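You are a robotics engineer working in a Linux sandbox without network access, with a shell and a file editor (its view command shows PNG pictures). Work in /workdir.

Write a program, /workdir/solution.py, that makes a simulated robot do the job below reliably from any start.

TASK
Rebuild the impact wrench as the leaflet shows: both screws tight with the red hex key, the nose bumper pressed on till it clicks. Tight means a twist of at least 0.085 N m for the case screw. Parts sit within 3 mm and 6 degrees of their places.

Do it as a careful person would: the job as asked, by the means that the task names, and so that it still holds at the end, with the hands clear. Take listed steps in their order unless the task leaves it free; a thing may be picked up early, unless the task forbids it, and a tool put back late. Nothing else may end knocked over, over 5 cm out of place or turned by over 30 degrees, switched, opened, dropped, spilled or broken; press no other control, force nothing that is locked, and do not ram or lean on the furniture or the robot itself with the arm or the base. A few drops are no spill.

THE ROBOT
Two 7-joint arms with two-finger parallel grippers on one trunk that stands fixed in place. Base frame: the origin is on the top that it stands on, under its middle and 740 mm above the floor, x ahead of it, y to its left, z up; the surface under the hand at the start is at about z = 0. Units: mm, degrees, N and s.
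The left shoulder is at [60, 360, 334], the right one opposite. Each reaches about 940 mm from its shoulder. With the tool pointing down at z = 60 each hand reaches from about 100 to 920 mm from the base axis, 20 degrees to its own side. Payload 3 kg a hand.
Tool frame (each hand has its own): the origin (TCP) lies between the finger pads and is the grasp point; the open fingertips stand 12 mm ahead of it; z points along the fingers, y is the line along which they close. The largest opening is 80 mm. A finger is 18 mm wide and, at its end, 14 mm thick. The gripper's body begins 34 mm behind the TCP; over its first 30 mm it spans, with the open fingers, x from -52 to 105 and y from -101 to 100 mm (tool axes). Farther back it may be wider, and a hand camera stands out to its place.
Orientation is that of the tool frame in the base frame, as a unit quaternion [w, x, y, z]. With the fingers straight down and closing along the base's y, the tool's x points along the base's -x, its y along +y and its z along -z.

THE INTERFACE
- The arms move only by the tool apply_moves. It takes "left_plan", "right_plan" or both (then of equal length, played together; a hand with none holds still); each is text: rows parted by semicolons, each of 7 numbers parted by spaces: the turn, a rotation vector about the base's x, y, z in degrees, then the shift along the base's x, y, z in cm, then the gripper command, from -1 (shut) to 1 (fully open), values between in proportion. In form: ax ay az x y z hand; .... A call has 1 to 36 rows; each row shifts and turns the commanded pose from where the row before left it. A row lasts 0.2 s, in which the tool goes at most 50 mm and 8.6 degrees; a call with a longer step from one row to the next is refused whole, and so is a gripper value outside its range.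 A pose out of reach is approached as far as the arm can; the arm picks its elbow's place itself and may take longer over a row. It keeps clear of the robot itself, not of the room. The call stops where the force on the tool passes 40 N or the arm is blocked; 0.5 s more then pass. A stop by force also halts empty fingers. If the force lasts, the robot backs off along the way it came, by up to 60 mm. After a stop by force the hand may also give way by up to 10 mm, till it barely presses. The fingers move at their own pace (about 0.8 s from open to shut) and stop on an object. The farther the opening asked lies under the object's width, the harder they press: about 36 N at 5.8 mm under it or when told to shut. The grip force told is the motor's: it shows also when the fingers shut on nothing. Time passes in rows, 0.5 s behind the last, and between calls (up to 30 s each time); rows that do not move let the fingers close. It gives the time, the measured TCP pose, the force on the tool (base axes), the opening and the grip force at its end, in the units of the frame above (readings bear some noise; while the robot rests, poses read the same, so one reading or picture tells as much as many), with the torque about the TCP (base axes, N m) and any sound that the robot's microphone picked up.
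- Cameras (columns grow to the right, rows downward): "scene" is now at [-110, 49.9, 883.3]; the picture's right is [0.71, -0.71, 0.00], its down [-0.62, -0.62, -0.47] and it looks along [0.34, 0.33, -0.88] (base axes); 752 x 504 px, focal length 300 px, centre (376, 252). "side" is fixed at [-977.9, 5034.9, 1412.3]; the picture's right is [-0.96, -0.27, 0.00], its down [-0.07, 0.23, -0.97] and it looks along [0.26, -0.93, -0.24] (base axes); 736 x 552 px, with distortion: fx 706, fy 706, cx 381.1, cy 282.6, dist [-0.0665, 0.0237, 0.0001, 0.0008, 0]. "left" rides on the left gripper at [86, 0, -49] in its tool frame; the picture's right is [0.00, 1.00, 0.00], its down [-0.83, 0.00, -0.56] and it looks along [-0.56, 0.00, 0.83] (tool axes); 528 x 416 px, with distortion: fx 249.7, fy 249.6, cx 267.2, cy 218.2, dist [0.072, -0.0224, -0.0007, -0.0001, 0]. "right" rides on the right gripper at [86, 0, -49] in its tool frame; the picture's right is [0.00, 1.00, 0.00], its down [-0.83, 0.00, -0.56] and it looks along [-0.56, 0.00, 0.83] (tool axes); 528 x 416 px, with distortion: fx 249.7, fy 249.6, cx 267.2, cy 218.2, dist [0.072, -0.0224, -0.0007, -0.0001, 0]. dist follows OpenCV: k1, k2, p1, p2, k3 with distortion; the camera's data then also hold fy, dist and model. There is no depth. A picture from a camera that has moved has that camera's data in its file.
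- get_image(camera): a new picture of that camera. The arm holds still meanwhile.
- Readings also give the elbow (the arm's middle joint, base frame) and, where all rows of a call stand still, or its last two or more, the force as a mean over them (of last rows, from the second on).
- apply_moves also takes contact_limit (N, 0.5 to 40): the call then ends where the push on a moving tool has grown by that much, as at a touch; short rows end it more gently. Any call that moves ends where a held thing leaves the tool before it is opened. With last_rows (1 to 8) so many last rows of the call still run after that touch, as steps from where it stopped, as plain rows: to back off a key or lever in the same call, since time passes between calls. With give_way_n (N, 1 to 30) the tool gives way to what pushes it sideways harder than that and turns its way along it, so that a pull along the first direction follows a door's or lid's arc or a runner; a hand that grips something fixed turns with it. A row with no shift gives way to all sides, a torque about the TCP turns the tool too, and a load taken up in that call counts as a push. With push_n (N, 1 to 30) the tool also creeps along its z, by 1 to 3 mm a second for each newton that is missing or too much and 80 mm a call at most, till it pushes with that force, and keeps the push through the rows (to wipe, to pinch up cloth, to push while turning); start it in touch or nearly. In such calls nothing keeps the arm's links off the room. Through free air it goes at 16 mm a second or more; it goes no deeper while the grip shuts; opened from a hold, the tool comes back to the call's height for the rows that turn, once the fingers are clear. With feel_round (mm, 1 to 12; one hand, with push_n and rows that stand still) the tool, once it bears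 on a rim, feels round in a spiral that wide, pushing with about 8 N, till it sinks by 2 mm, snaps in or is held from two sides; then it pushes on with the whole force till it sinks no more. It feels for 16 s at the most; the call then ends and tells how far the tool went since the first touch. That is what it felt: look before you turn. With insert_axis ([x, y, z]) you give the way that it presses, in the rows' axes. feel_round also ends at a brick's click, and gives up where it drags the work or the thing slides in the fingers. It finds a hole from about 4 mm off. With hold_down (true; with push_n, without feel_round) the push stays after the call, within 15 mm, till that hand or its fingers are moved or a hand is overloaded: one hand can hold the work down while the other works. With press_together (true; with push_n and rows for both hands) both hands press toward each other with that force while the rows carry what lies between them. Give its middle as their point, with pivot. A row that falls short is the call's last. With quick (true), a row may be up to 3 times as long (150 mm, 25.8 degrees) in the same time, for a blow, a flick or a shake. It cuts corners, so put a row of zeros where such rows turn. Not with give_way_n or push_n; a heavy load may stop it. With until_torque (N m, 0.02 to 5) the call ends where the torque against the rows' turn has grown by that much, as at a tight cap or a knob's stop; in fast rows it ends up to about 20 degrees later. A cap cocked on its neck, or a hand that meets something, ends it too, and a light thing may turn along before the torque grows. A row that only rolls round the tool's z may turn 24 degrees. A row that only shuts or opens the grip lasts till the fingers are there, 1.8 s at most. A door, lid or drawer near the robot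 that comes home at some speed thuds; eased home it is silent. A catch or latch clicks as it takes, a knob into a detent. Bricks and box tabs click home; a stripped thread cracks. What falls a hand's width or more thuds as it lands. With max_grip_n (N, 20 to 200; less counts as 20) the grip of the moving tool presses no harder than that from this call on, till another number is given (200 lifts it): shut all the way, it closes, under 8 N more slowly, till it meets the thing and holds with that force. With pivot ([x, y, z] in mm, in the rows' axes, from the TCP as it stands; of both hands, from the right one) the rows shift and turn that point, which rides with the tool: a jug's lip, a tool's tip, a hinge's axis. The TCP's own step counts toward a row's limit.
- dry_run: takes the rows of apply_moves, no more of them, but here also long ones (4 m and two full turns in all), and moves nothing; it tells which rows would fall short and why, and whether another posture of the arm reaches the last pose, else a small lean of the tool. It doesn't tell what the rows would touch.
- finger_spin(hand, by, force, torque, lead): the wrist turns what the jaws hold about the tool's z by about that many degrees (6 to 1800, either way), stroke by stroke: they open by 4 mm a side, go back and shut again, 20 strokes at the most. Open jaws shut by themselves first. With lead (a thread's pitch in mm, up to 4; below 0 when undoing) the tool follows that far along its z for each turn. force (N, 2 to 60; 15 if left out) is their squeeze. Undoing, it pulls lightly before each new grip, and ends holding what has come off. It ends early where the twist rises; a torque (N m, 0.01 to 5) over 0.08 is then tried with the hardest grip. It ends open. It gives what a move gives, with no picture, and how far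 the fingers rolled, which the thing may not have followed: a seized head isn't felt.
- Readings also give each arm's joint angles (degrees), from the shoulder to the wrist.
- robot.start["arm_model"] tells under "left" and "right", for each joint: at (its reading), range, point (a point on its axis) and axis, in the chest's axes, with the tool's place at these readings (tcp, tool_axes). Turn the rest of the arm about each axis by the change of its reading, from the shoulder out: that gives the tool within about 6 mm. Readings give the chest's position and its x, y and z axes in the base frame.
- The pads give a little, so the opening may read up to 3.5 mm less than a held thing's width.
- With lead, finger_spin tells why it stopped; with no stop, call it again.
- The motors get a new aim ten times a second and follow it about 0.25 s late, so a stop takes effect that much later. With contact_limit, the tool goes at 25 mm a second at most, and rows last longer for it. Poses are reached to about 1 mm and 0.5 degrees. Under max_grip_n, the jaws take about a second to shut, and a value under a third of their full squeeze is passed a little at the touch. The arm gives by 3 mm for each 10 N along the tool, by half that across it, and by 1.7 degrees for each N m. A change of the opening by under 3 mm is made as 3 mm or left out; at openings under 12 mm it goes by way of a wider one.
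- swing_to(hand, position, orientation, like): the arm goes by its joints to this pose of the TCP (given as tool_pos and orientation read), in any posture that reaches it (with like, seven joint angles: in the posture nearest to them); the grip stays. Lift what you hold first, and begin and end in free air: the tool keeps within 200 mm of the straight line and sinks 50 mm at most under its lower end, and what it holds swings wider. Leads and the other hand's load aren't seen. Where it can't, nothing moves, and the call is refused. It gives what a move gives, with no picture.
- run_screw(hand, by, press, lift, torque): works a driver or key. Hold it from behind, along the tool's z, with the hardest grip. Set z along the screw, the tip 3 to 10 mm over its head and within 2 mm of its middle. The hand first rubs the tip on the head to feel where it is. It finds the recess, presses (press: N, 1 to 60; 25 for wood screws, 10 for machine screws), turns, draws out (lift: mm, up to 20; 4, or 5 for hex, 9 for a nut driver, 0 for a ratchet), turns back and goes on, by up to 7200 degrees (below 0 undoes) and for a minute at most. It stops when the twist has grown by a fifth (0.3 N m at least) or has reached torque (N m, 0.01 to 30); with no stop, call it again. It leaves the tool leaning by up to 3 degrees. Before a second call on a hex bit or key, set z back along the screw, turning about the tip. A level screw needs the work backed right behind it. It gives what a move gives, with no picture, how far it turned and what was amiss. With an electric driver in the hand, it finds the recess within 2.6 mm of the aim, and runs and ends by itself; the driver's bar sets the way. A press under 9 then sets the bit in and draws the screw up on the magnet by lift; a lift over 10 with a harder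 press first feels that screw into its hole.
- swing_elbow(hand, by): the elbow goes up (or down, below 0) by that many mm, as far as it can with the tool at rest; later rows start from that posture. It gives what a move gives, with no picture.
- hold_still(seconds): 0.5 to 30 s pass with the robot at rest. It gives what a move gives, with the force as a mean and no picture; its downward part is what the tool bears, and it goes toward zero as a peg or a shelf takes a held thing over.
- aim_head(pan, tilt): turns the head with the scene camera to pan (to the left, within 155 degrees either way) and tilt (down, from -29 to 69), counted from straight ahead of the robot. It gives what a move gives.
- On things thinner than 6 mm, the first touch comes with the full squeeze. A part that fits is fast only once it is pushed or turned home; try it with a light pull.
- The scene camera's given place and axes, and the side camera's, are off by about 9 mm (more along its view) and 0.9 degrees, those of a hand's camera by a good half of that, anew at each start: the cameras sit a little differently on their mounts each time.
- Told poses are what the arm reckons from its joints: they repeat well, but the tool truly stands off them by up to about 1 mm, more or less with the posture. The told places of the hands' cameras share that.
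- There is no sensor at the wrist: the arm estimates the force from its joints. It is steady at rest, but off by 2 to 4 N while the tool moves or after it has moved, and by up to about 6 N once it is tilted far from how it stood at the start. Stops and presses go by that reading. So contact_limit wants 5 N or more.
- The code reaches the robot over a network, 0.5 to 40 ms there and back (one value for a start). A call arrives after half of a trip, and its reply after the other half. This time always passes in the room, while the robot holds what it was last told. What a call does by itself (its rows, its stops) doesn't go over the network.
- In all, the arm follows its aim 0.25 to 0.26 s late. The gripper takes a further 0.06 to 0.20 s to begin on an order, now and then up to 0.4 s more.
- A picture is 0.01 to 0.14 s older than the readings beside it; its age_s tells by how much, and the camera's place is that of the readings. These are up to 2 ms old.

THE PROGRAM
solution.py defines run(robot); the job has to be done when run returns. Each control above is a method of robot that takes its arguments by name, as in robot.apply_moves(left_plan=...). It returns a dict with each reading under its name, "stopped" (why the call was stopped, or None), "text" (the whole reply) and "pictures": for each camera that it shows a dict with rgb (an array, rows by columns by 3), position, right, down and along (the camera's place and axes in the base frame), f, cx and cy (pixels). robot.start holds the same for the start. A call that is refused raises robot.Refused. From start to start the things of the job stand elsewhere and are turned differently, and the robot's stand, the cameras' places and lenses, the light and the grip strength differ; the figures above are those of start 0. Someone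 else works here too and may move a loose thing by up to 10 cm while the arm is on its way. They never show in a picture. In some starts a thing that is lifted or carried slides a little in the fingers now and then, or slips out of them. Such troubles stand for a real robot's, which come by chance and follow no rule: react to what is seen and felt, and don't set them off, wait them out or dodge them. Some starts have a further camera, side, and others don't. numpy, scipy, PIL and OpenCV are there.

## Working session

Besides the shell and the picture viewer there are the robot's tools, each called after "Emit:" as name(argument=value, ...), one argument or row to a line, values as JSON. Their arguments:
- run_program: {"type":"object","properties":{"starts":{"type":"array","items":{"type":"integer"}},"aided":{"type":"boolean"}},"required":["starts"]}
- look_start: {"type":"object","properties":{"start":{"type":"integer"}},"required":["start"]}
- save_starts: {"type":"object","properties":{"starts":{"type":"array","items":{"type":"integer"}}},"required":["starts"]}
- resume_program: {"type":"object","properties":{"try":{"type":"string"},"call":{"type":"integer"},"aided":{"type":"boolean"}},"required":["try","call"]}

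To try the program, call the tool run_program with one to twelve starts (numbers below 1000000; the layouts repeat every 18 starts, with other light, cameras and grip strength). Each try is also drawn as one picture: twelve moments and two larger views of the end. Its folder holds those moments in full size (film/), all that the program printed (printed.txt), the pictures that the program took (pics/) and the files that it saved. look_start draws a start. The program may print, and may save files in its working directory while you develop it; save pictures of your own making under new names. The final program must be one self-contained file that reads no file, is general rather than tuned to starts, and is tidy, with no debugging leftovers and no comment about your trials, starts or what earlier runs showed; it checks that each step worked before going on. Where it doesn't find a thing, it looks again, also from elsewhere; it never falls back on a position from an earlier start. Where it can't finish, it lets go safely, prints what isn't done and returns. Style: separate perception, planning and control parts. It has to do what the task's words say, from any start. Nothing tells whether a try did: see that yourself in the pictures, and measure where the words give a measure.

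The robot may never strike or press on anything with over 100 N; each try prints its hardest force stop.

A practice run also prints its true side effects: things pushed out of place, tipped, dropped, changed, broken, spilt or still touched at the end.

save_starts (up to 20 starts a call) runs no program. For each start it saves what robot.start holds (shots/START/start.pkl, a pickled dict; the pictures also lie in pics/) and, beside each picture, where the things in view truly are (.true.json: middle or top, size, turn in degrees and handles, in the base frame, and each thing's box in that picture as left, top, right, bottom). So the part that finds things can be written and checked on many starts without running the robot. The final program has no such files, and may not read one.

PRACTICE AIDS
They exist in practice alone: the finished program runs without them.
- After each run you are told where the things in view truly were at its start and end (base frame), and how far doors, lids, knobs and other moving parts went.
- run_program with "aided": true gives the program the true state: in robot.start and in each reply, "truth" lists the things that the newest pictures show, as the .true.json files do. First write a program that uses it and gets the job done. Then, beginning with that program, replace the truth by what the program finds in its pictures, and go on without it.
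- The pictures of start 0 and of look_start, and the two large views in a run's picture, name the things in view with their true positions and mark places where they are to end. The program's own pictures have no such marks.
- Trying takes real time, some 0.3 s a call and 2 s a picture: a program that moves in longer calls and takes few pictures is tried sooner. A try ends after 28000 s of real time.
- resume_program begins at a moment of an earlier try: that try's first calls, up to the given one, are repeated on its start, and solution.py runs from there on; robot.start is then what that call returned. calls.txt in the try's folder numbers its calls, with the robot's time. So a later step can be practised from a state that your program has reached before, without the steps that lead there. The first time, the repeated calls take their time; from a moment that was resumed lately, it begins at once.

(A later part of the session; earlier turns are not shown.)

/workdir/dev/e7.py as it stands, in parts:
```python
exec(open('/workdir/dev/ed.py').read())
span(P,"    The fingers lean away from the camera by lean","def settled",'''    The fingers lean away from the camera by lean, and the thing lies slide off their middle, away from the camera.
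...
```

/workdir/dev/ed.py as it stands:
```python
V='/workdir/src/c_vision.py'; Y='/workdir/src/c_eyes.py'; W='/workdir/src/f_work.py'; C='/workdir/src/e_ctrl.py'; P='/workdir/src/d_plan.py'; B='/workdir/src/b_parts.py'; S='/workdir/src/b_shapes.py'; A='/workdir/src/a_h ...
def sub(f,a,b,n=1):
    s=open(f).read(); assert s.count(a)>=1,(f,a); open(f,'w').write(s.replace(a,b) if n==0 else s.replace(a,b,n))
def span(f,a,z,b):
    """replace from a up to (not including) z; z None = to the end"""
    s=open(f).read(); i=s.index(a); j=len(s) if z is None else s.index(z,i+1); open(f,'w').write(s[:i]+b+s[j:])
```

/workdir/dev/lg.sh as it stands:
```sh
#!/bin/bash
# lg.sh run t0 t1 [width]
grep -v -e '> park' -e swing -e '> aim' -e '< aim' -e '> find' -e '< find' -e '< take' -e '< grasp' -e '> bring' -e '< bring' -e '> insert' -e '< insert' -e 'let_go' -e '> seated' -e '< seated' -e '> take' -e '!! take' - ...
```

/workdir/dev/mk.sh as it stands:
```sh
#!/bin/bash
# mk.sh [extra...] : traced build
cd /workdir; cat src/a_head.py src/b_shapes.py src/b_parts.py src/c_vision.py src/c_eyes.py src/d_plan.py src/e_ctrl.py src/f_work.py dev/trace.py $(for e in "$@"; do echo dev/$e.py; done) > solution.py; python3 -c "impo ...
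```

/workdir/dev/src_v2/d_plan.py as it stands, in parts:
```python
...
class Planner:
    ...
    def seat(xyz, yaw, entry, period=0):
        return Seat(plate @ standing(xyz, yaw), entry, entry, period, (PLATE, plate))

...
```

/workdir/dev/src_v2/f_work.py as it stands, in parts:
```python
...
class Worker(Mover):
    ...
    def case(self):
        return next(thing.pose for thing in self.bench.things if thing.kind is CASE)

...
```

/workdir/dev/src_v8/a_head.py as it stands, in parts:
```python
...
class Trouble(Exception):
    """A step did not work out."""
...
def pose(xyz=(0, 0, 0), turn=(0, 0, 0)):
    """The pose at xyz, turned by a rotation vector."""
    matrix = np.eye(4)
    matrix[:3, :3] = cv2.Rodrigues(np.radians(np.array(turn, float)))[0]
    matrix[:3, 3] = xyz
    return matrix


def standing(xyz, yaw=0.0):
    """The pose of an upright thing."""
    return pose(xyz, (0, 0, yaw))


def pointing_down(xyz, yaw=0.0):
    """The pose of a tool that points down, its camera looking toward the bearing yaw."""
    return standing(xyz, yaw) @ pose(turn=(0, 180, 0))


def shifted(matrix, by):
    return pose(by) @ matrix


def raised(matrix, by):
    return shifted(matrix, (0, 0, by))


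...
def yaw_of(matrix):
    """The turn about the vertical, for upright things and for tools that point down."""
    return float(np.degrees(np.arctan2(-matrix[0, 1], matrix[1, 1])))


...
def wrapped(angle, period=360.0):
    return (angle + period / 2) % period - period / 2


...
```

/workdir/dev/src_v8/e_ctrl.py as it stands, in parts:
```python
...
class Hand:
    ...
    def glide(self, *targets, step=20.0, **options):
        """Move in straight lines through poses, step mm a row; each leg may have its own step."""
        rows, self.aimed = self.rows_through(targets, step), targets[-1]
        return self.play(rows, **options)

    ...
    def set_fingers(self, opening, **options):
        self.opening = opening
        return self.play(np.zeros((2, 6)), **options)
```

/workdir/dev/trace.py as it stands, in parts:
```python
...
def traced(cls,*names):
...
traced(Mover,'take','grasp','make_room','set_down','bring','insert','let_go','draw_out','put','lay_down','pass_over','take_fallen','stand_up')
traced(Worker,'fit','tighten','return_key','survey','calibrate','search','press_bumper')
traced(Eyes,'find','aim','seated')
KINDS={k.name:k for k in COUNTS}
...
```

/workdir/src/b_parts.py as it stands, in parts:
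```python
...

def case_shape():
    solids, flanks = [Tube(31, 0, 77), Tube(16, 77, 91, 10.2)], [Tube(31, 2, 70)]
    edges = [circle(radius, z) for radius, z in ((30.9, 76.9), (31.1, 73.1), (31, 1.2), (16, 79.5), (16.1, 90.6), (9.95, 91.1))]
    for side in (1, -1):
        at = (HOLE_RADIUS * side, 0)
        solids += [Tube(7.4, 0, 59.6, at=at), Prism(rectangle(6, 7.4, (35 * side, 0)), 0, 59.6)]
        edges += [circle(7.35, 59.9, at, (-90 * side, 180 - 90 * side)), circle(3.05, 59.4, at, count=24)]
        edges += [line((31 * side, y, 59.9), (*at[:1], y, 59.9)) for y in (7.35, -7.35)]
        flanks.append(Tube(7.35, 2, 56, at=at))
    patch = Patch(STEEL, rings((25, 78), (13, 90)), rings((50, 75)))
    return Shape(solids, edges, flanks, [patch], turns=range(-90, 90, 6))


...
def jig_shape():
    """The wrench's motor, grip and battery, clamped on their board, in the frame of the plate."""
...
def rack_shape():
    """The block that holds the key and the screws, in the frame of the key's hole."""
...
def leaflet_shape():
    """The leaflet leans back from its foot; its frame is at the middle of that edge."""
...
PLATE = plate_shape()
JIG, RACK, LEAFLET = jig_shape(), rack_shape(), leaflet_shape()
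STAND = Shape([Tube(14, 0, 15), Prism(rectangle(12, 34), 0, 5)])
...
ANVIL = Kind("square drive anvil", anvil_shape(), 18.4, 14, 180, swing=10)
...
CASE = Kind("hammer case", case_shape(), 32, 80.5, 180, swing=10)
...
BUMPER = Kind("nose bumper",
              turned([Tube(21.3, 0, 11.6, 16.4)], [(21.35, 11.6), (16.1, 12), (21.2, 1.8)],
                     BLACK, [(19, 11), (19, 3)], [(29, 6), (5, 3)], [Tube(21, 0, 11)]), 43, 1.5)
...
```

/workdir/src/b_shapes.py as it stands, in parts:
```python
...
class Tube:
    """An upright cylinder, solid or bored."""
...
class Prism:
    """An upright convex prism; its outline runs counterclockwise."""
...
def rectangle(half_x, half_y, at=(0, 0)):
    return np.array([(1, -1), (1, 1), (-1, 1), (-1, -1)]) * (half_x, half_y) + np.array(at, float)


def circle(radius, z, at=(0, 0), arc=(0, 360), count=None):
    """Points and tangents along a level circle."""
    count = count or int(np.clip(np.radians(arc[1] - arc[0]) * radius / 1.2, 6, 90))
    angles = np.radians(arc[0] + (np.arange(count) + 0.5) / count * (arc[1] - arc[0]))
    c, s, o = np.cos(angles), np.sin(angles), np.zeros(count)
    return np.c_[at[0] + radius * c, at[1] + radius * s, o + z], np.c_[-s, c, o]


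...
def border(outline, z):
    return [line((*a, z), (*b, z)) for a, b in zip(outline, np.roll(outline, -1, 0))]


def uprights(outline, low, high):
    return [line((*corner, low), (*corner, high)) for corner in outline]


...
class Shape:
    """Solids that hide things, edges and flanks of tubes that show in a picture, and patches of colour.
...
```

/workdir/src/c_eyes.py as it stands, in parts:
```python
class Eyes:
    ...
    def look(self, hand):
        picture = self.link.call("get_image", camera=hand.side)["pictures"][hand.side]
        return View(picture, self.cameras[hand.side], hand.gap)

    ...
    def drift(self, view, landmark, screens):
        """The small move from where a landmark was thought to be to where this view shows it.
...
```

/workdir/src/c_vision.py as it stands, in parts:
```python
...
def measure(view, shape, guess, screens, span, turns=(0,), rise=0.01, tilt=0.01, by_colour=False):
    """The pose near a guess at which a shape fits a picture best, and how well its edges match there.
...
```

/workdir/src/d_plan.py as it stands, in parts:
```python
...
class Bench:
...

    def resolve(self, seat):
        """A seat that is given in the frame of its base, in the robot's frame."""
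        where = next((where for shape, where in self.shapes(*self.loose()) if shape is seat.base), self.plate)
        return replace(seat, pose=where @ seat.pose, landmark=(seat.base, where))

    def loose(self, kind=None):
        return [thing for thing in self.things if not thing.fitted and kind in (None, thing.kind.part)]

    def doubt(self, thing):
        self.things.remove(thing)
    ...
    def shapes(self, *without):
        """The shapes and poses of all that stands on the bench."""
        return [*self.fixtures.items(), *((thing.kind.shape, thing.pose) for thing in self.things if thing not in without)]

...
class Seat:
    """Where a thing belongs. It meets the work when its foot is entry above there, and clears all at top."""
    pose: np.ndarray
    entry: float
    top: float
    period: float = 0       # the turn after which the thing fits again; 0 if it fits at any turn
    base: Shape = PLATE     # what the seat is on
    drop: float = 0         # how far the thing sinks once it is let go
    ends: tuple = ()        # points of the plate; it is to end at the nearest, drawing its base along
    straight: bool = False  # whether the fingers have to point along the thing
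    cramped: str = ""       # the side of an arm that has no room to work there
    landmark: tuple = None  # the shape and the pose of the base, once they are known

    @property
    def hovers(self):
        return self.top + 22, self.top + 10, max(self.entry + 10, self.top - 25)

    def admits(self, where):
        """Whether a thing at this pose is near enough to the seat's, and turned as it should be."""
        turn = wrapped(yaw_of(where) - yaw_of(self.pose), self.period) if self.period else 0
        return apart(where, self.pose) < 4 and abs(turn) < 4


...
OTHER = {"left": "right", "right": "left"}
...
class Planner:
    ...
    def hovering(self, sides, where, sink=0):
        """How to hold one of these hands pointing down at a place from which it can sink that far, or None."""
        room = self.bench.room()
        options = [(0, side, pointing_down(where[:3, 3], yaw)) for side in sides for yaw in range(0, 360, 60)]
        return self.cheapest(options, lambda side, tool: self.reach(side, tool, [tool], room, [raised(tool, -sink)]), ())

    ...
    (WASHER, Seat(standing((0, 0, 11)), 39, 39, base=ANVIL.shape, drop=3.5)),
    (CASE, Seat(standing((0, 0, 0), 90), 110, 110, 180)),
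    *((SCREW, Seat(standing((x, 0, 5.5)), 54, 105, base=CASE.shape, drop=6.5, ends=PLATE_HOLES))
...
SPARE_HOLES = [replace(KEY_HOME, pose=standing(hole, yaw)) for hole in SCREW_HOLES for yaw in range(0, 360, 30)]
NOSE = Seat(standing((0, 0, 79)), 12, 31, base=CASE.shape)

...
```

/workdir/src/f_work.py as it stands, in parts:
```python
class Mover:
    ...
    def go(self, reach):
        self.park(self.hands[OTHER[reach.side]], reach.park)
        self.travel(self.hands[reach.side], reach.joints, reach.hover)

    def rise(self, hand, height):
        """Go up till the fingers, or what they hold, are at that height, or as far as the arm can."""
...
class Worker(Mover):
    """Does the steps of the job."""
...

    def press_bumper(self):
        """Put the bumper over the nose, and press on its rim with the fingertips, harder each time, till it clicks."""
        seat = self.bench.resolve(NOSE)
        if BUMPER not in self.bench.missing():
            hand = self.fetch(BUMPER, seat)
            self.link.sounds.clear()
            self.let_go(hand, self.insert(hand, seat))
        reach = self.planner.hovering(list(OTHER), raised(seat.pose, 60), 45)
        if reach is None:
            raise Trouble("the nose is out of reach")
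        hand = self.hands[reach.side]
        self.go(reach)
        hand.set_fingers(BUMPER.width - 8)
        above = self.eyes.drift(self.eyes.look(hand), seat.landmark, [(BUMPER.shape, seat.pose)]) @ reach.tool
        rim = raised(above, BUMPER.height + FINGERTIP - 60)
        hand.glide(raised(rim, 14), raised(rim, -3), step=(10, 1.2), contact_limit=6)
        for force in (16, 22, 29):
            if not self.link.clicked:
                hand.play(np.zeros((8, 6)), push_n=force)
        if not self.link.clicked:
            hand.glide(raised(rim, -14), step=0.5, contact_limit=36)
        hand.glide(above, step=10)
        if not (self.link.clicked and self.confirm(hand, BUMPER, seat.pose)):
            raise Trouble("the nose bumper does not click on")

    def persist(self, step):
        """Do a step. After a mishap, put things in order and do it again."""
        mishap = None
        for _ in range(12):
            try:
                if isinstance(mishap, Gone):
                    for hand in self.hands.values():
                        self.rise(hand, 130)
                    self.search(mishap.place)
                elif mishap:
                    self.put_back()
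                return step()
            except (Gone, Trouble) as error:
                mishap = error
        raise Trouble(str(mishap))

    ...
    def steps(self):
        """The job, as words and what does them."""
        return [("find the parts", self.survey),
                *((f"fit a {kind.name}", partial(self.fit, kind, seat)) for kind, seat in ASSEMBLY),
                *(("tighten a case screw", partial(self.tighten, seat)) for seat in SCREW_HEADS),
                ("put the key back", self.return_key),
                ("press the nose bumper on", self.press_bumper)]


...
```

View /workdir/m.png

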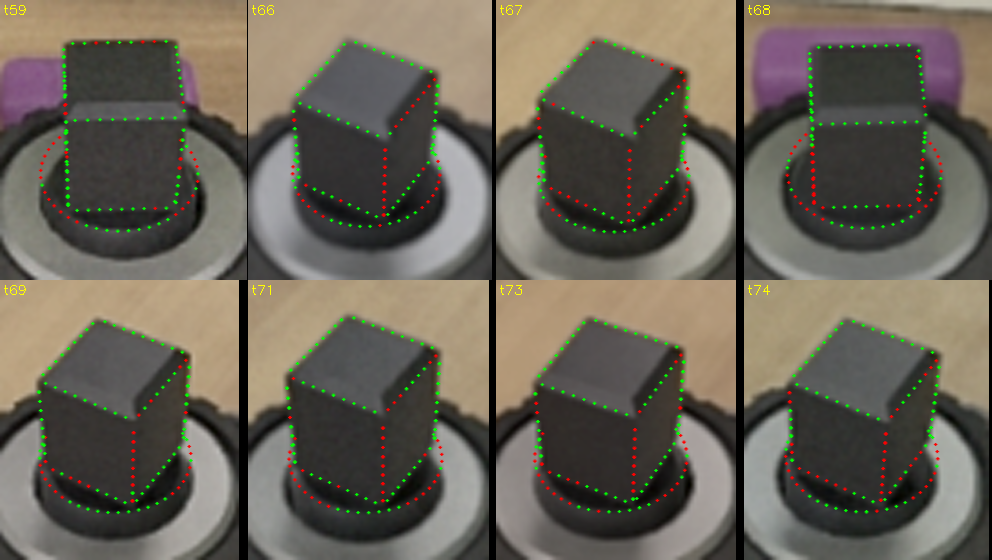

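```bash
cd /workdir; cat > /tmp/e.py <<'EOF'
exec(open('/workdir/dev/ed.py').read())
sub(B,'''def case_shape():''','''def drive_shape():
    """The end of the anvil that stands out of the case, in the anvil's frame."""
    square = rectangle(6.3, 6.3)
    edges = border(square, 48.8) + uprights(square, 35.3, 48) + [circle(9.25, 35.3)]
    return Shape([Prism(square, 35.3, 49), Tube(9.25, 30, 35.3)], edges, turns=range(-45, 45, 5))


def case_shape():''')
sub(B,'JIG, RACK, LEAFLET = jig_shape(), rack_shape(), leaflet_shape()','JIG, RACK, LEAFLET, DRIVE = jig_shape(), rack_shape(), leaflet_shape(), drive_shape()')
s=open(Y).read()
open(Y,'w').write(s+'''
    def drive(self, hand, where):
        """The pose near a guess at which the anvil's square drive is seen, or None."""
        seen, match = measure(self.look(hand), DRIVE, where, [], 4, DRIVE.turns, 1)
        return seen if match > 0.45 else None
''')
span(P,'    def resolve(self, seat):','    def loose(self','''    def resolve(self, seat):
        """A seat that is given in the frame of its base, in the robot's frame."""
        places = dict(self.shapes(*self.loose()))
        base = places.get(seat.base, self.plate)
        where = base @ seat.pose
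        aside = (places.get(seat.over, where) - where)[:3, 3] * (0.5, 0.5, 0)
        return replace(seat, pose=shifted(where, aside), landmark=(seat.base, base))

''')
sub(P,'''    drop: float = 0 ''','''    over: Shape = None      # a part with play that it has to slip over; it meets that half way
    drop: float = 0 ''')
sub(P,'(CASE, Seat(standing((0, 0, 0), 90), 110, 110, 180)),','(CASE, Seat(standing((0, 0, 0), 90), 110, 110, 180, over=ANVIL.shape)),')
sub(P,'''NOSE = Seat(''','''ANVIL_PLACE = standing((0, 0, 61), 90)
NOSE = Seat(''')
sub(P,'''pointing_down(where[:3, 3], yaw)) for side in sides for yaw in range(0, 360, 60)]''','''where @ pointing_down((0, 0, 0), yaw)) for side in sides for yaw in range(0, 360, 90)]''')
span(W,'''        reach = self.planner.hovering(list(OTHER), raised(seat.pose, 60), 45)''','''        rim = raised(above''','''        hand, tool = self.hover_over(raised(seat.pose, 60))
        above = self.eyes.drift(self.eyes.look(hand), seat.landmark, [(BUMPER.shape, seat.pose)]) @ tool
''')
sub(W,'''    def press_bumper(self):''','''    def hover_over(self, where):
        """Hold a hand over the nose, its fingers as far apart as the bumper's rim. Gives the hand and its pose."""
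        reach = self.planner.hovering(list(OTHER), where, 45)
        if reach is None:
            raise Trouble("the nose is out of reach")
        self.go(reach)
        self.hands[reach.side].set_fingers(BUMPER.width - 8)
        return self.hands[reach.side], reach.tool

    def press_bumper(self):''')
sub(W,'''    def persist(self, step):''','''    def true_anvil(self):
        """The anvil spins freely in the case. If the work has jogged it round, turn it back by its square drive."""
        place = self.bench.plate @ ANVIL_PLACE
        for height in (70, 75, 65, 85):
            hand, above = self.hover_over(raised(place, height))
            seen = self.eyes.drive(hand, place)
            if seen is None:
                continue
            turn = wrapped(yaw_of(seen) - yaw_of(place), 90)
            if abs(turn) < 4:
                return
            grip = pointing_down((*seen[:2, 3], place[2, 3] + ANVIL.height + 1), yaw_of(above) + turn)
            if not hand.glide(raised(grip, 15), grip, step=4, contact_limit=8)["stopped"]:
                hand.set_fingers(9)
                hand.glide(pointing_down(grip[:3, 3], yaw_of(above)))
                hand.set_fingers(BUMPER.width - 8)
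            hand.glide(raised(hand.pose, 20))
        raise Trouble("the anvil is not seen to be turned as the leaflet shows")

    def persist(self, step):''')
sub(W,'''("press the nose bumper on", self.press_bumper)]''','''("press the nose bumper on", self.press_bumper),
                ("check the anvil", self.true_anvil)]''')
sub(T,"'search','press_bumper')","'search','press_bumper','true_anvil')")
sub(T,"traced(Eyes,'find','aim','seated')","traced(Eyes,'find','aim','seated','drive')")
EOF
python3 /tmp/e.py; cat dev/res.py dev/x_res.py; ls runs/045_start117/*.pkl | tail -3; tail -3 runs/045_start117/calls.txt; grep -n hovering src/*.py
```

```text
# res.py pkl first_step [last_step]: writes dev/x_res.py, a run() that starts from the logged state
import sys,glob,pickle,base64
d=pickle.load(open(glob.glob('/workdir/runs/'+sys.argv[1]+'*.pkl')[0],'rb'))
s=base64.b64encode(pickle.dumps({k:d[k] for k in('things','held','fixtures','cams')})).decode()
open('/workdir/dev/x_res.py','w').write('''
import base64
_D=pickle.loads(base64.b64decode(%r))
def _restore(w):
    for s,(o,wood) in _D['cams'].items(): w.eyes.cameras[s].offset=o; w.eyes.cameras[s].wood=wood
    w.bench.fixtures={globals()[n]:p for n,p in _D['fixtures'].items()}
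    w.bench.things=[Thing(KINDS[n],p,f) for n,p,f in _D['things']]
    for s,(n,g,p) in _D['held'].items(): w.hands[s].load=Load(Thing(KINDS[n],p),inverse(g)); w.hands[s].opening=0
    STATE['y0']=round(w.bench.plate[1,3]/50)*50
_steps=Worker.steps
Worker.steps=lambda w:(_restore(w),_steps(w)[%s:%s])[1]
'''%(s,sys.argv[2],sys.argv[3] if len(sys.argv)>3 else ''))

import base64
_D=pickle.loads(base64.b64decode('gASVAQ4AAAAAAAB9lCiMBnRoaW5nc5RdlCiMC25vc2UgYnVtcGVylIwWbnVtcHkuX2NvcmUubXVsdGlhcnJheZSMDF9yZWNvbnN0cnVjdJSTlIwFbnVtcHmUjAduZGFycmF5lJOUSwCFlEMBYpSHlFKUKEsBSwRLBIaUaAeMBWR0eXBllJOUjAJmOJSJiIeUUpQoSwOMATyUTk5OSv////9K/////0sAdJRiiUOAxP3/////7z9c+XgLunWxPSOVTAVY6Ze+OU6B5ktHWUDGOZXYXcexvVj0/////+8/j5xJG3JQq76uT5VGlDlswKHSSAVY6Zc+NW9KG3JQqz4c8v/////vP2Bcj1YFvJw+AAAAAAAAAAAAAAAAAAAAAAAAAAAAAAAAAAAAAAAA8D+UdJRiiYeUjAtwbGFuZXQgZ2VhcpRoBmgJSwCFlGgLh5RSlChLAUsESwSGlGgTiUOAu7MbZdPG6z+Gft8/HcffvwAAAAAAAAAAbaz+btWnckCGft8/HcffP7uzG2XTxus/AAAAAAAAAAB6ParjKlFZwAAAAAAAAAAAAAAAAAAAAAAAAAAAAADwP8APifsCgFFAAAAAAAAAAAAAAAAAAAAAAAAAAAAAAAAAAAAAAAAA8D+UdJRiiIeUaBloBmgJSwCFlGgLh5RSlChLAUsESwSGlGgTiUOA+SM2LmyD0D8al6/CnOruPwAAAAAAAAAACv5lTN9ccUAal6/CnOruv/kjNi5sg9A/AAAAAAAAAAC+ujNXk3dWwAAAAAAAAAAAAAAAAAAAAAAAAAAAAADwPxr7cX8CgFFAAAAAAAAAAAAAAAAAAAAAAAAAAAAAAAAAAAAAAAAA8D+UdJRiiIeUaBloBmgJSwCFlGgLh5RSlChLAUsESwSGlGgTiUOA6NVW6AzYxD+2SyIWp5LvvwAAAAAAAAAAosRKVBp0cUC2SyIWp5LvP+jVVugM2MQ/AAAAAAAAAAC+2GkP+a1bwAAAAAAAAAAAAAAAAAAAAAAAAAAAAADwP1Tom4YBgFFAAAAAAAAAAAAAAAAAAAAAAAAAAAAAAAAAAAAAAAAA8D+UdJRiiIeUjBFyaW5nIGdlYXIgc3BpbmRsZZRoBmgJSwCFlGgLh5RSlChLAUsESwSGlGgTiUOA/wmNcOLU6z/Dl23swpXfPwAAAAAAAAAAbFxele/XcUDDl23swpXfv/8JjXDi1Os/AAAAAAAAAACIqpOdTlRZwAAAAAAAAAAAAAAAAAAAAAAAAAAAAADwP7r73FUCgFFAAAAAAAAAAAAAAAAAAAAAAAAAAAAAAAAAAAAAAAAA8D+UdJRiiIeUjAtzcHJpbmcgc2VhdJRoBmgJSwCFlGgLh5RSlChLAUsESwSGlGgTiUOAtG8bYTTO0L+sxaQjiODuvwAAAAAAAAAAnGrMNFPPcUCsxaQjiODuP7RvG2E0ztC/AAAAAAAAAACaxThd+/pYwAAAAAAAAAAAAAAAAAAAAAD+///////vPxqmqSLPrFVAAAAAAAAAAAAAAAAAAAAAAAAAAAAAAAAAAAAAAAAA8D+UdJRiiIeUjA1oYW1tZXIgc3ByaW5nlGgGaAlLAIWUaAuHlFKUKEsBSwRLBIaUaBOJQ4CYjwNH8//vP6HN80PziGw/AAAAAAAAAAD4iO7kA8lxQKHN80PziGy/mI8DR/P/7z8AAAAAAAAAADzecZix7ljAAAAAAAAAAAAAAAAAAAAAAAAAAAAAAPA/gNLcVQKAVkAAAAAAAAAAAAAAAAAAAAAAAAAAAAAAAAAAAAAAAADwP5R0lGKIh5SMD3N0cmlraW5nIGhhbW1lcpRoBmgJSwCFlGgLh5RSlChLAUsESwSGlGgTiUOAM4fygeHYkb+T7B10wf7vvwAAAAAAAAAAW3lYUZjYcUCT7B10wf7vPzOH8oHh2JG/AAAAAAAAAABuXfKDcSZZwAAAAAAAAAAAAAAAAAAAAAAAAAAAAADwPz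an3FUCwFtAAAAAAAAAAAAAAAAAAAAAAAAAAAAAAAAAAAAAAAAA8D+UdJRiiIeUjBJzcXVhcmUgZHJpdmUgYW52aWyUaAZoCUsAhZRoC4eUUpQoSwFLBEsEhpRoE4lDgGDe+2BH8Y2/SxaK2R//778AAAAAAAAAALE/WBHC0nFASxaK2R//7z9g3vtgR/GNvwAAAAAAAAAAHDyDWHYNWcAAAAAAAAAAAAAAAAAAAAAAAAAAAAAA8D+bU+4qAWBgQAAAAAAAAAAAAAAAAAAAAAAAAAAAAAAAAAAAAAAAAPA/lHSUYoiHlIwNdGhydXN0IHdhc2hlcpRoBmgJSwCFlGgLh5RSlChLAUsESwSGlGgTiUOAirEZV6lI5j+RhSShQvfmvwAAAAAAAAAAOslBS63ccUCRhSShQvfmP4qxGVepSOY/AAAAAAAAAACaacylOENZwAAAAAAAAAAAAAAAAAAAAAAAAAAAAADwP5tT7ioBUGFAAAAAAAAAAAAAAAAAAAAAAAAAAAAAAAAAAAAAAAAA8D+UdJRiiIeUjAtoYW1tZXIgY2FzZZRoBmgJSwCFlGgLh5RSlChLAUsESwSGlGgTiUOAb1u+MDIbY79rIs5L+v/vvwAAAAAAAAAAzVxrAW7McUBrIs5L+v/vP29bvjAyG2O/AAAAAAAAAADMLsha1Q1ZwAAAAAAAAAAAAAAAAAAAAAAAAAAAAADwP7r73FUCgFFAAAAAAAAAAAAAAAAAAAAAAAAAAAAAAAAAAAAAAAAA8D+UdJRiiIeUjApjYXNlIHNjcmV3lGgGaAlLAIWUaAuHlFKUKEsBSwRLBIaUaBOJQ4APkKO1A3LmP6CLz93Zzua/AAAAAAAAAADsFbJcb9BxQKCLz93ZzuY/D5CjtQNy5j8AAAAAAAAAANltlJhh80zAAAAAAAAAAAAAAAAAAAAAAAAAAAAAAPA/uvvcVQJAUUAAAAAAAAAAAAAAAAAAAAAAAAAAAAAAAAAAAAAAAADwP5R0lGKIh5RoZ2gGaAlLAIWUaAuHlFKUKEsBSwRLBIaUaBOJQ4Aiw9c+6qTrvzZNFCpGHuA/AAAAAAAAAABR5TU+Y9VxQDZNFCpGHuC/IsPXPuqk678AAAAAAAAAgLB+6rpbi2HAAAAAAAAAAIAAAAAAAAAAAAAAAAAAAPA/uvvcVQJAUUAAAAAAAAAAAAAAAAAAAAAAAAAAAAAAAAAAAAAAAADwP5R0lGKIh5SMC3JlZCBoZXgga2V5lGgGaAlLAIWUaAuHlFKUKEsBSwRLBIaUaBOJQ4CZULYNbP/vP5swwgKDU4i/AAAAAAAAAAAz1DTKZhVsQJswwgKDU4g/mVC2DWz/7z8AAAAAAAAAAHYZ0Kn1q3nAAAAAAAAAAAAAAAAAAAAAAAAAAAAAAPA/gU2vdMH/D0AAAAAAAAAAAAAAAAAAAAAAAAAAAAAAAAAAAAAAAADwP5R0lGKJh5RljARoZWxklH2UjAhmaXh0dXJlc5R9lCiMA0pJR5RoBmgJSwCFlGgLh5RSlChLAUsESwSGlGgTiUOAQ5dWqub/7z/jfddjIiJ0v5R7gK5pcMi+RZ9d3c7McUDRzVRjIiJ0P1S7Vqrm/+8/BUGZ0nhnxb4ebblhUQ9ZwJJ5K1ZFi8g+nWn1OKdIxT4m+P7////vP7r73FUCgFFAAAAAAAAAAAAAAAAAAAAAAAAAAAAAAAAAAAAAAAAA8D+UdJRijARSQUNLlGgGaAlLAIWUaAuHlFKUKEsBSwRLBIaUaBOJQ4A7F/2U6f/vP9OCiTlj8HI/8CdYdxLkub60hD9BfClsQF9UkTlj8HK/oT/9lOn/7z/XcWmBfRiTvsNlyUL4qnnAVIY4t1neuT6R9WVqBpOTPq7U/////+8/KGKWQ6hFH78AAAAAAAAAAAAAAAAAAAAAAAAAAAAAAAAAAAAAAADwP5R0lGKMB0xFQUZMRVSUaAZoCUsAhZRoC4eUUpQoSwFLBEsEhpRoE4lDgMZn+JQf0+8/bFc8m2DCuj8AAAAAAAAAAAAAAAAAgIFAbFc8m2DCur/GZ/iUH9PvPwAAAAAAAAAAAAAAAABgYsAAAAAAAAAAAAAAAAAAAAAAAAAAAAAA8D8AAAAAAAAAAAAAAAAAAAAAAAAAAAAAAAAAAAAAAAAAAAAAAAAAAPA/lHSUYowFU1RBTkSUaAZoCUsAhZRoC4eUUpQoSwFLBEsEhpRoE4lDgCBB/ZTp/+8/toOJOWPwcj8AAAAAAAAAAF37jZHfJHJAtoOJOWPwcr8gQf2U6f/vPwAAAAAAAAAAW4DvUxAlbMAAAAAAAAAAAAAAAAAAAAAAAAAAAAAA8D8AAAAAAAAAAAAAAAAAAAAAAAAAAAAAAAAAAAAAAAAAAAAAAAAAAPA/lHSUYn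WMBGNhbXOUfZQojARsZWZ0lGgGaAlLAIWUaAuHlFKUKEsBSwaFlGgTiUMw30ytJwwmB0AB6CRqroL5PyhORIF2bSBALECQFtSy079nfjA46VTjP5XPipyHLNS/lHSUYmgGaAlLAIWUaAuHlFKUKEsBSwOFlGgQjAJmNJSJiIeUUpQoSwNoFE5OTkr/////Sv////9LAHSUYolDDHTQOj7vC5c+Zn6ZQJR0lGKGlIwFcmlnaHSUaAZoCUsAhZRoC4eUUpQoSwFLBoWUaBOJQzCEFPyUKFnzP2lkeysHMfU/DHNi8mB9FcCNqfJPSBvUP93B8VnwotI/musOEWzO2L+UdJRiaAZoCUsAhZRoC4eUUpQoSwFLA4WUaK2JQwxMdTY+buiSPqhEl0CUdJRihpR1dS4='))
def _restore(w):
    for s,(o,wood) in _D['cams'].items(): w.eyes.cameras[s].offset=o; w.eyes.cameras[s].wood=wood
    w.bench.fixtures={globals()[n]:p for n,p in _D['fixtures'].items()}
    w.bench.things=[Thing(KINDS[n],p,f) for n,p,f in _D['things']]
    for s,(n,g,p) in _D['held'].items(): w.hands[s].load=Load(Thing(KINDS[n],p),inverse(g)); w.hands[s].opening=0
    STATE['y0']=round(w.bench.plate[1,3]/50)*50
_steps=Worker.steps
Worker.steps=lambda w:(_restore(w),_steps(w)[16:])[1]
runs/045_start117/0862_aim_bumper.pkl
runs/045_start117/0871_press_bumper.pkl
runs/045_start117/0877_seated.pkl
872 1737.8 s get_image
873 1737.9 s dry_run
874 1740.0 s apply_moves
src/d_plan.py:609:    def hovering(self, sides, where, sink=0):
src/f_work.py:209:            reach = self.planner.hovering([hand.side], raised(seat.pose, kind.height + 40))
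src/f_work.py:296:            reach = self.planner.hovering([hand.side], raised(self.bench.plate, height))
src/f_work.py:419:        reach = self.planner.hovering(list(OTHER), where, 45)
```

```bash
cd /workdir; python3 dev/res.py 045_start117/0877 17; bash dev/mk.sh x_res; tail -3 runs/045_start108/calls.txt
```

```text
696 1275.3 s get_image
697 1275.4 s dry_run
698 1277.5 s apply_moves
```

Emit:
resume_program(
  try="045_start117",
  call=872,
  aided=true,
)

```text
start 117: the program ran to its end; ended at 1609 s after 6 calls; force stops 0; side effects: none; picture: runs/046_start117/film.png
truly, at the start (base frame, mm): planet gear middle [491.0, 53.0, 5.0], turned 37.0 degrees; ring gear spindle middle [149.0, -251.0, 34.0], turned -38.0 degrees; spring seat middle [166.0, 53.0, 6.0], turned 146.0 degrees; hammer spring middle [83.0, 73.0, 11.0], turned -110.0 degrees; striking hammer middle [262.0, 212.0, 13.0], turned -115.0 degrees; square drive anvil middle [158.0, 281.0, 25.0], turned 173.0 degrees; thrust washer middle [290.0, -225.0, 14.0], turned -90.0 degrees; hammer case middle [166.0, -116.0, 46.0], turned -122.0 degrees; nose bumper middle [412.0, -257.0, 6.0], turned 42.0 degrees; leaflet middle [663.0, -81.0, 133.0], turned -95.0 degrees; red hex key middle [225.0, -410.0, 62.0], turned 0.0 degrees
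truly, at the end (base frame, mm): ring gear spindle middle [286.0, -100.0, 104.0], turned -146.0 degrees; striking hammer middle [286.0, -100.0, 125.0], turned -90.0 degrees; square drive anvil middle [286.0, -100.0, 155.0], turned -89.0 degrees; thrust washer middle [286.0, -100.0, 140.0], turned -119.0 degrees; hammer case middle [286.0, -100.0, 116.0], turned -90.0 degrees; case screw middle [285.0, -59.0, 100.0], turned -98.0 degrees; case screw middle [285.0, -141.0, 105.0], turned 156.0 degrees; nose bumper middle [286.0, -101.0, 161.0], turned 33.0 degrees; red hex key middle [395.0, -159.0, 32.0], turned 168.0 degrees
```

```bash
cd /workdir; cat > dev/x_anv.py <<'EOF'

_ta=Worker.true_anvil
def _both(w):
    global ANVIL_PLACE
    old=ANVIL_PLACE
    for by in (25,0,-12,0):
        ANVIL_PLACE=old@standing((0,0,0),by); _ta(w)
        print(by,[(t['name'][-6:],t['yaw']) for t in w.link.readings['truth'] if 'anvil' in t['name'] or 'striking' in t['name']])
Worker.true_anvil=_both
EOF
bash dev/mk.sh x_res x_anv
```

```text
(no output)
```

Emit:
resume_program(
  try="045_start117",
  call=872,
  aided=true,
)

```text
start 117: the program ran to its end; ended at 1652 s after 48 calls; force stops 0; side effects: none; picture: runs/047_start117/film.png
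truly, at the start (base frame, mm): planet gear middle [491.0, 53.0, 5.0], turned 37.0 degrees; ring gear spindle middle [149.0, -251.0, 34.0], turned -38.0 degrees; spring seat middle [166.0, 53.0, 6.0], turned 146.0 degrees; hammer spring middle [83.0, 73.0, 11.0], turned -110.0 degrees; striking hammer middle [262.0, 212.0, 13.0], turned -115.0 degrees; square drive anvil middle [158.0, 281.0, 25.0], turned 173.0 degrees; thrust washer middle [290.0, -225.0, 14.0], turned -90.0 degrees; hammer case middle [166.0, -116.0, 46.0], turned -122.0 degrees; nose bumper middle [412.0, -257.0, 6.0], turned 42.0 degrees; leaflet middle [663.0, -81.0, 133.0], turned -95.0 degrees; red hex key middle [225.0, -410.0, 62.0], turned 0.0 degrees
truly, at the end (base frame, mm): square drive anvil middle [285.0, -101.0, 155.0], turned -90.0 degrees; hammer case middle [285.0, -100.0, 116.0], turned -90.0 degrees; case screw middle [285.0, -59.0, 100.0], turned -99.0 degrees; case screw middle [285.0, -141.0, 105.0], turned 156.0 degrees; nose bumper middle [285.0, -101.0, 159.0], turned 30.0 degrees; red hex key middle [395.0, -159.0, 32.0], turned 168.0 degrees
25 [(' anvil', -65.0)]
0 [(' anvil', -89.0)]
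-12 [(' anvil', -101.0)]
0 [(' anvil', -90.0)]
```

```bash
cd /workdir; bash dev/lg.sh 047_start117 0 9999 120 | head -40
```

```text
0 > true_anvil
1605 #3 l <284.3 -100.6 201.1 y115.4 t0.1> F [-0.2 -1.2 -0.5] gap 34.8 
1605 > drive left <284.5 -100.2 131 y115.3 t0>
1605 M fixture m0.55 [1.1 -0.7 -0.2 0 0 -24.6] <285.7 -100.8 130.8 y90.7 t0>
1605 < drive <285.7 -100.8 130.8 y90.7 t0>
1607 #5 l <285.8 -100.2 181.7 y90.6 t0.2> F [-0.5 0.1 4 ] gap 34.9 {cl: 8} 
1609 #6 l <285.6 -100.7 182.3 y90.6 t0.3> F [-1.8 1.1 5.7] gap 12.4 
1610 #7 l <285.8 -101 182.1 y115.2 t0.3> F [0.2 -0.9 5.2] gap 12.4 
1612 #8 l <285.7 -100.9 182.1 y115.2 t0.2> F [1 -0.8 -0.2] gap 35.4 
1613 #9 l <285.7 -101.2 201.2 y115.2 t0.3> F [0.4 1.4 -0.4] gap 35.4 
1614 #11 l <284.1 -100.4 205.8 y115.2 t0.2> F [0.2 0.2 -0.2] gap 35.4 
1614 > drive left <284.5 -100.2 131 y115.3 t0>
1614 M fixture m0.56 [0.7 -0.4 0.1 0 0 2.7] <285.2 -100.6 131.1 y118.1 t0>
1614 < drive <285.2 -100.6 131.1 y118.1 t0>
1614 > true_anvil
1619 #15 l <284.4 -100.3 201 y-179.7 t0.1> F [0.8 -0.3 0.9] gap 35.4 
1619 > drive left <284.5 -100.2 131 y90.3 t0>
1619 M fixture m0.59 [1.3 -0.2 -0.1 0 0 25.5] <285.8 -100.3 130.9 y115.9 t0>
1619 < drive <285.8 -100.3 130.9 y115.9 t0>
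1621 #17 l <285.4 -100 182.5 y-154.2 t0.1> F [-0.7 0.8 4.7] gap 35.5 {cl: 8} 
1623 #18 l <285.6 -100.4 184.9 y-154.2 t0> F [-1.2 2.5 7.8] gap 12.4 
1624 #19 l <285.6 -100.5 184.8 y-179.1 t0.1> F [-2.8 8.4 18.8] gap 12.3 
1626 #20 l <285.3 -100.5 184.8 y-179.1 t0.1> F [0.2 0.3 0.1] gap 35.3 
1627 #21 l <285.3 -100.5 197.2 y-179.7 t0.1> F [1.4 -0.4 0 ] gap 35.3 
1629 #23 l <284.3 -100.6 206.2 y-179.7 t0.1> F [1.9 1 -1.1] gap 35.3 
1629 > drive left <284.5 -100.2 131 y90.3 t0>
1629 M fixture m0.57 [0.7 -0.5 0 0 0 3.1] <285.3 -100.6 131 y93.4 t0>
1629 < drive <285.3 -100.6 131 y93.4 t0>
1629 > true_anvil
1631 #26 l <284.5 -100.5 201.1 y168.5 t0.2> F [-0.3 1.2 -0.5] gap 35.3 
1631 > drive left <284.5 -100.2 131 y78.3 t0>
1631 M fixture m0.60 [0.6 -0.2 0 0 0 14.1] <285.1 -100.4 131 y92.4 t0>
1631 < drive <285.1 -100.4 131 y92.4 t0>
1632 #28 l <285.1 -99.8 181.8 y-177.7 t0.1> F [1.2 -0.2 2.8] gap 35.3 {cl: 8} 
1634 #29 l <285.8 -100.5 184.3 y-177.7 t0.3> F [2.9 1.1 7.6] gap 12.4 
1635 #30 l <285.9 -101 184 y168.5 t0.1> F [1.2 4.5 15.3] gap 12.4 
1636 #31 l <285.9 -101 184 y168.4 t0.1> F [1 1.1 1.7] gap 35.4 
1637 #32 l <284.8 -100.1 197.1 y168.4 t0.6> F [1.8 -0.3 -1.2] gap 35.4 
1639 #34 l <284.7 -99.8 205.8 y168.4 t0.1> F [-0.4 -1.4 -0.8] gap 35.4 
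1639 > drive left <284.5 -100.2 131 y78.3 t0>
```

```bash
cd /workdir; cat > dev/x_anv.py <<'EOF'

_ta=Worker.true_anvil
def _both(w):
    global ANVIL_PLACE
    old=ANVIL_PLACE
    for by in (25,):
        ANVIL_PLACE=old@standing((0,0,0),by); _ta(w)
        for h in w.hands.values(): w.rise(h,330)
        for c in ('scene','left','right'):
            w.link.robot.get_image(camera=c)
            r=w.link.robot.get_image(camera=c)
            print(by,c,[(t['name'][-6:],t['yaw']) for t in r['truth'] if 'anvil' in t['name'] or 'striking' in t['name']])
Worker.true_anvil=_both
EOF
bash dev/mk.sh x_res x_anv
```

```text
(no output)
```

Emit:
resume_program(
  try="045_start117",
  call=872,
  aided=true,
)

```text
start 117: the program ran to its end; ended at 1616 s after 20 calls; force stops 0; side effects: none; picture: runs/048_start117/film.png
truly, at the start (base frame, mm): planet gear middle [491.0, 53.0, 5.0], turned 37.0 degrees; ring gear spindle middle [149.0, -251.0, 34.0], turned -38.0 degrees; spring seat middle [166.0, 53.0, 6.0], turned 146.0 degrees; hammer spring middle [83.0, 73.0, 11.0], turned -110.0 degrees; striking hammer middle [262.0, 212.0, 13.0], turned -115.0 degrees; square drive anvil middle [158.0, 281.0, 25.0], turned 173.0 degrees; thrust washer middle [290.0, -225.0, 14.0], turned -90.0 degrees; hammer case middle [166.0, -116.0, 46.0], turned -122.0 degrees; nose bumper middle [412.0, -257.0, 6.0], turned 42.0 degrees; leaflet middle [663.0, -81.0, 133.0], turned -95.0 degrees; red hex key middle [225.0, -410.0, 62.0], turned 0.0 degrees
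truly, at the end (base frame, mm): square drive anvil middle [286.0, -100.0, 155.0], turned -64.0 degrees; hammer case middle [286.0, -100.0, 116.0], turned -90.0 degrees; case screw middle [285.0, -59.0, 100.0], turned -98.0 degrees; case screw middle [285.0, -141.0, 105.0], turned 156.0 degrees; nose bumper middle [286.0, -101.0, 160.0], turned 32.0 degrees; red hex key middle [395.0, -159.0, 32.0], turned 168.0 degrees
25 scene [(' anvil', -64.0)]
25 left [(' anvil', -64.0)]
25 right [(' anvil', -64.0)]
```

```bash
cd /workdir; for a in "108 245 275" "111 108 135" "113 106 122" "117 80 100"; do set -- $a; echo "== $1"; bash dev/lg.sh 045_start$1 $2 $3 150 | grep -v -e WAY -e LEVEL -e ' M ' | cut -c1-150 | tail -17; done
```

```text
== 108
253 #144 l <431.4 508.2 131.3 y-30.1 t0.1> F [-0.1 0.2 -0.3] gap 30.2 
255 #146 l <431.6 508.3 92.4 y-30.3 t0.1> F [-1.8 -1.1 0.2] gap 30.2 
257 #149 l <432 508.6 48.4 y-29.7 t0.1> F [-0.7 -0.4 0.3] gap 30.2 {cl: 8} 
259 #150 l <431.9 508.5 48.3 y-29.7 t0> F [-1.3 -0.7 0.5] gap 13.9 
260 #151 l <431.9 508.2 52.8 y-29.7 t0.2> F [-1 -0.8 -2.7] gap 13.9 
261 #153 l <431.9 507.9 128.1 y-29.7 t0.1> F [-1.5 0.4 0.3] gap 0 : the held thing left the tool
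262 #154 l <431.8 507.9 128 y-29.7 t0.1> F [-1.6 0.7 0.3] gap 22.1 
262 !! grasp Gone('the ring gear spindle does not stay where it is meant to be')
263 #156 l <431.5 507.9 142 y-29.7 t0.1> F [-1.7 0.3 -0.6] gap 22.1 
263 > search <431.8 507.9 128 y-29.7 t0.1>
267 #158 l <475.1 507.5 250.8 y0 t34.1> F [-0.5 1 -0.1] gap 79.9 
267 STOCK + spindle<450.9 531.4 0 y0 t0> 
267 > fit ring gear spindle seat<0 0 0 y0 t0>
267 > grasp spindle<450.9 531.4 0 y0 t0> Reach(left <450.9 531.4 48 y-30 t0> hover84 c17 q[-3 2 -20 151 2 26 -55.])
273 #161 l <451 531.2 131.7 y-30.1 t0.2> F [-1.1 -0.3 0.8] gap 29.5 
274 #163 l <451.3 532.3 91.9 y-30.1 t0.1> F [-1.4 0.3 0 ] gap 29.5 
== 111
115 #70 r <249 314 132.1 y150 t0.2> F [-0.2 0.6 2.4] gap 32.6 
117 #72 r <250.1 313.8 52.9 y150 t0.2> F [0.3 0.7 1.1] gap 32.6 
117 STOCK + gear<266.8 261 0 y0 t0> 
119 #75 r <249.9 313 132.2 y150 t0.2> F [-0.2 -0.6 0.6] gap 32.6 
120 #77 r <249.9 312.9 142.1 y150 t0.2> F [-0.4 -0.2 -1.5] gap 32.6 
120 > search <250 313.6 0 y0 t0>
120 > fit planet gear seat<-6.7 11.7 0 y0 t0>
120 > grasp gear<266.8 261 0 y0 t0> Reach(right <266.8 261 13.5 y150 t0> hover118 c26 q[73 33 -1 103 1 44 -79.])
123 #79 r <266.6 261.5 131.6 y150 t0.2> F [-1.2 1.2 1 ] gap 32.6 
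123 STOCK + gear<278.4 226.1 0 y0 t0> 
125 #82 r <266.5 261.1 142.2 y150 t0.2> F [0.3 1 -0.1] gap 32.6 
125 > search <266.8 261 0 y0 t0>
125 > fit planet gear seat<-6.7 11.7 0 y0 t0>
125 > grasp gear<278.4 226.1 0 y0 t0> Reach(right <278.4 226.1 13.5 y-135 t0> hover119 c40 q[67 28 3 110 -2 41 -154.])
130 #84 r <278.5 226.1 131.7 y-135.2 t0.2> F [-2.5 0.6 0.3] gap 32.6 
132 #86 r <278.8 227.5 53.8 y-134.9 t0> F [0.2 0.5 -0.1] gap 32.6 
== 113
106 #69 l <321.3 64.4 53.6 y14.9 t0> F [0.6 0.7 0.3] gap 32 
109 #72 l <321.7 64.4 13.6 y14.9 t0.1> F [0.5 0.4 0.5] gap 32 {cl: 8} 
110 #73 l <321.8 64.4 13.5 y14.9 t0.1> F [0.6 0.1 1.3] gap 16.4 
110 #74 l <321.8 64.7 18.9 y14.9 t0> F [-0.2 -0.3 0.5] gap 16.4 
112 #76 l <322.2 64.5 134.3 y14.9 t0.2> F [0.5 0.7 -1.1] gap 16.4 
114 #78 l <310.9 -12.9 156.8 y-23.5 t0.1> F [-0.4 1.6 0.1] gap 0 heard: thud | : the held thing left the tool
115 #79 l <310.8 -12.7 156.6 y-23.5 t0.1> F [-0.3 1.3 0 ] gap 24.2 
115 !! bring Gone('the planet gear does not stay where it is meant to be')
115 !! insert Gone('the planet gear does not stay where it is meant to be')
115 > search <310.8 -12.7 156.6 y-23.5 t0.1>
119 #81 l <354.7 -12.6 251.1 y0 t34.2> F [-0.1 -0.1 -1.2] gap 79.6 
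119 STOCK + gear<335.8 -4.8 0 y0 t0> 
119 > fit planet gear seat<-6.7 11.7 0 y0 t0>
119 > grasp gear<335.8 -4.8 0 y0 t0> Reach(left <335.8 -4.8 13.5 y-105 t0> hover118 c66 q[52 6 1 146 0 28 -52.])
== 117
82 #41 l <402.7 46.4 132.5 y45 t0.1> F [0.4 -0.7 3 ] gap 32.5 
84 #43 l <402.2 47.4 53.4 y45 t0.1> F [0.7 1.6 1.6] gap 32.5 
84 STOCK + gear<408.3 60.5 0 y0 t0> 
86 #46 l <401.8 47.2 131.8 y45 t0> F [2.4 0.5 -0.4] gap 32.5 
87 #48 l <401.8 47.7 141.5 y45 t0.1> F [-0.5 0.7 0.6] gap 32.5 
87 > search <402.5 46.8 0 y0 t0>
87 > fit planet gear seat<13.5 0 0 y0 t0>
87 > grasp gear<408.3 60.5 0 y0 t0> Reach(left <408.3 60.5 13.5 y45 t0> hover118 c25 q[39 6 2 145 0 28 86.])
91 #50 l <408.4 60.6 132.1 y45 t0.1> F [0.8 0.1 0.3] gap 32.5 
91 STOCK + gear<431.7 117.7 0 y0 t0> 
93 #53 l <408 61 142.3 y45 t0.1> F [1 0.7 0.3] gap 32.5 
93 > search <408.3 60.5 0 y0 t0>
93 > fit planet gear seat<13.5 0 0 y0 t0>
93 > grasp gear<489.6 52.9 0 y0 t0> Reach(left <489.6 52.9 13.5 y15 t0> hover118 c26 q[37 15 -2 132 1 33 50.])
96 #55 l <489.2 52.8 132.1 y15.1 t0.1> F [0.7 0.2 0.6] gap 32.5 
99 #57 l <490.4 52.3 53.4 y15.1 t0.1> F [1.9 0.2 0.2] gap 32.5 
```

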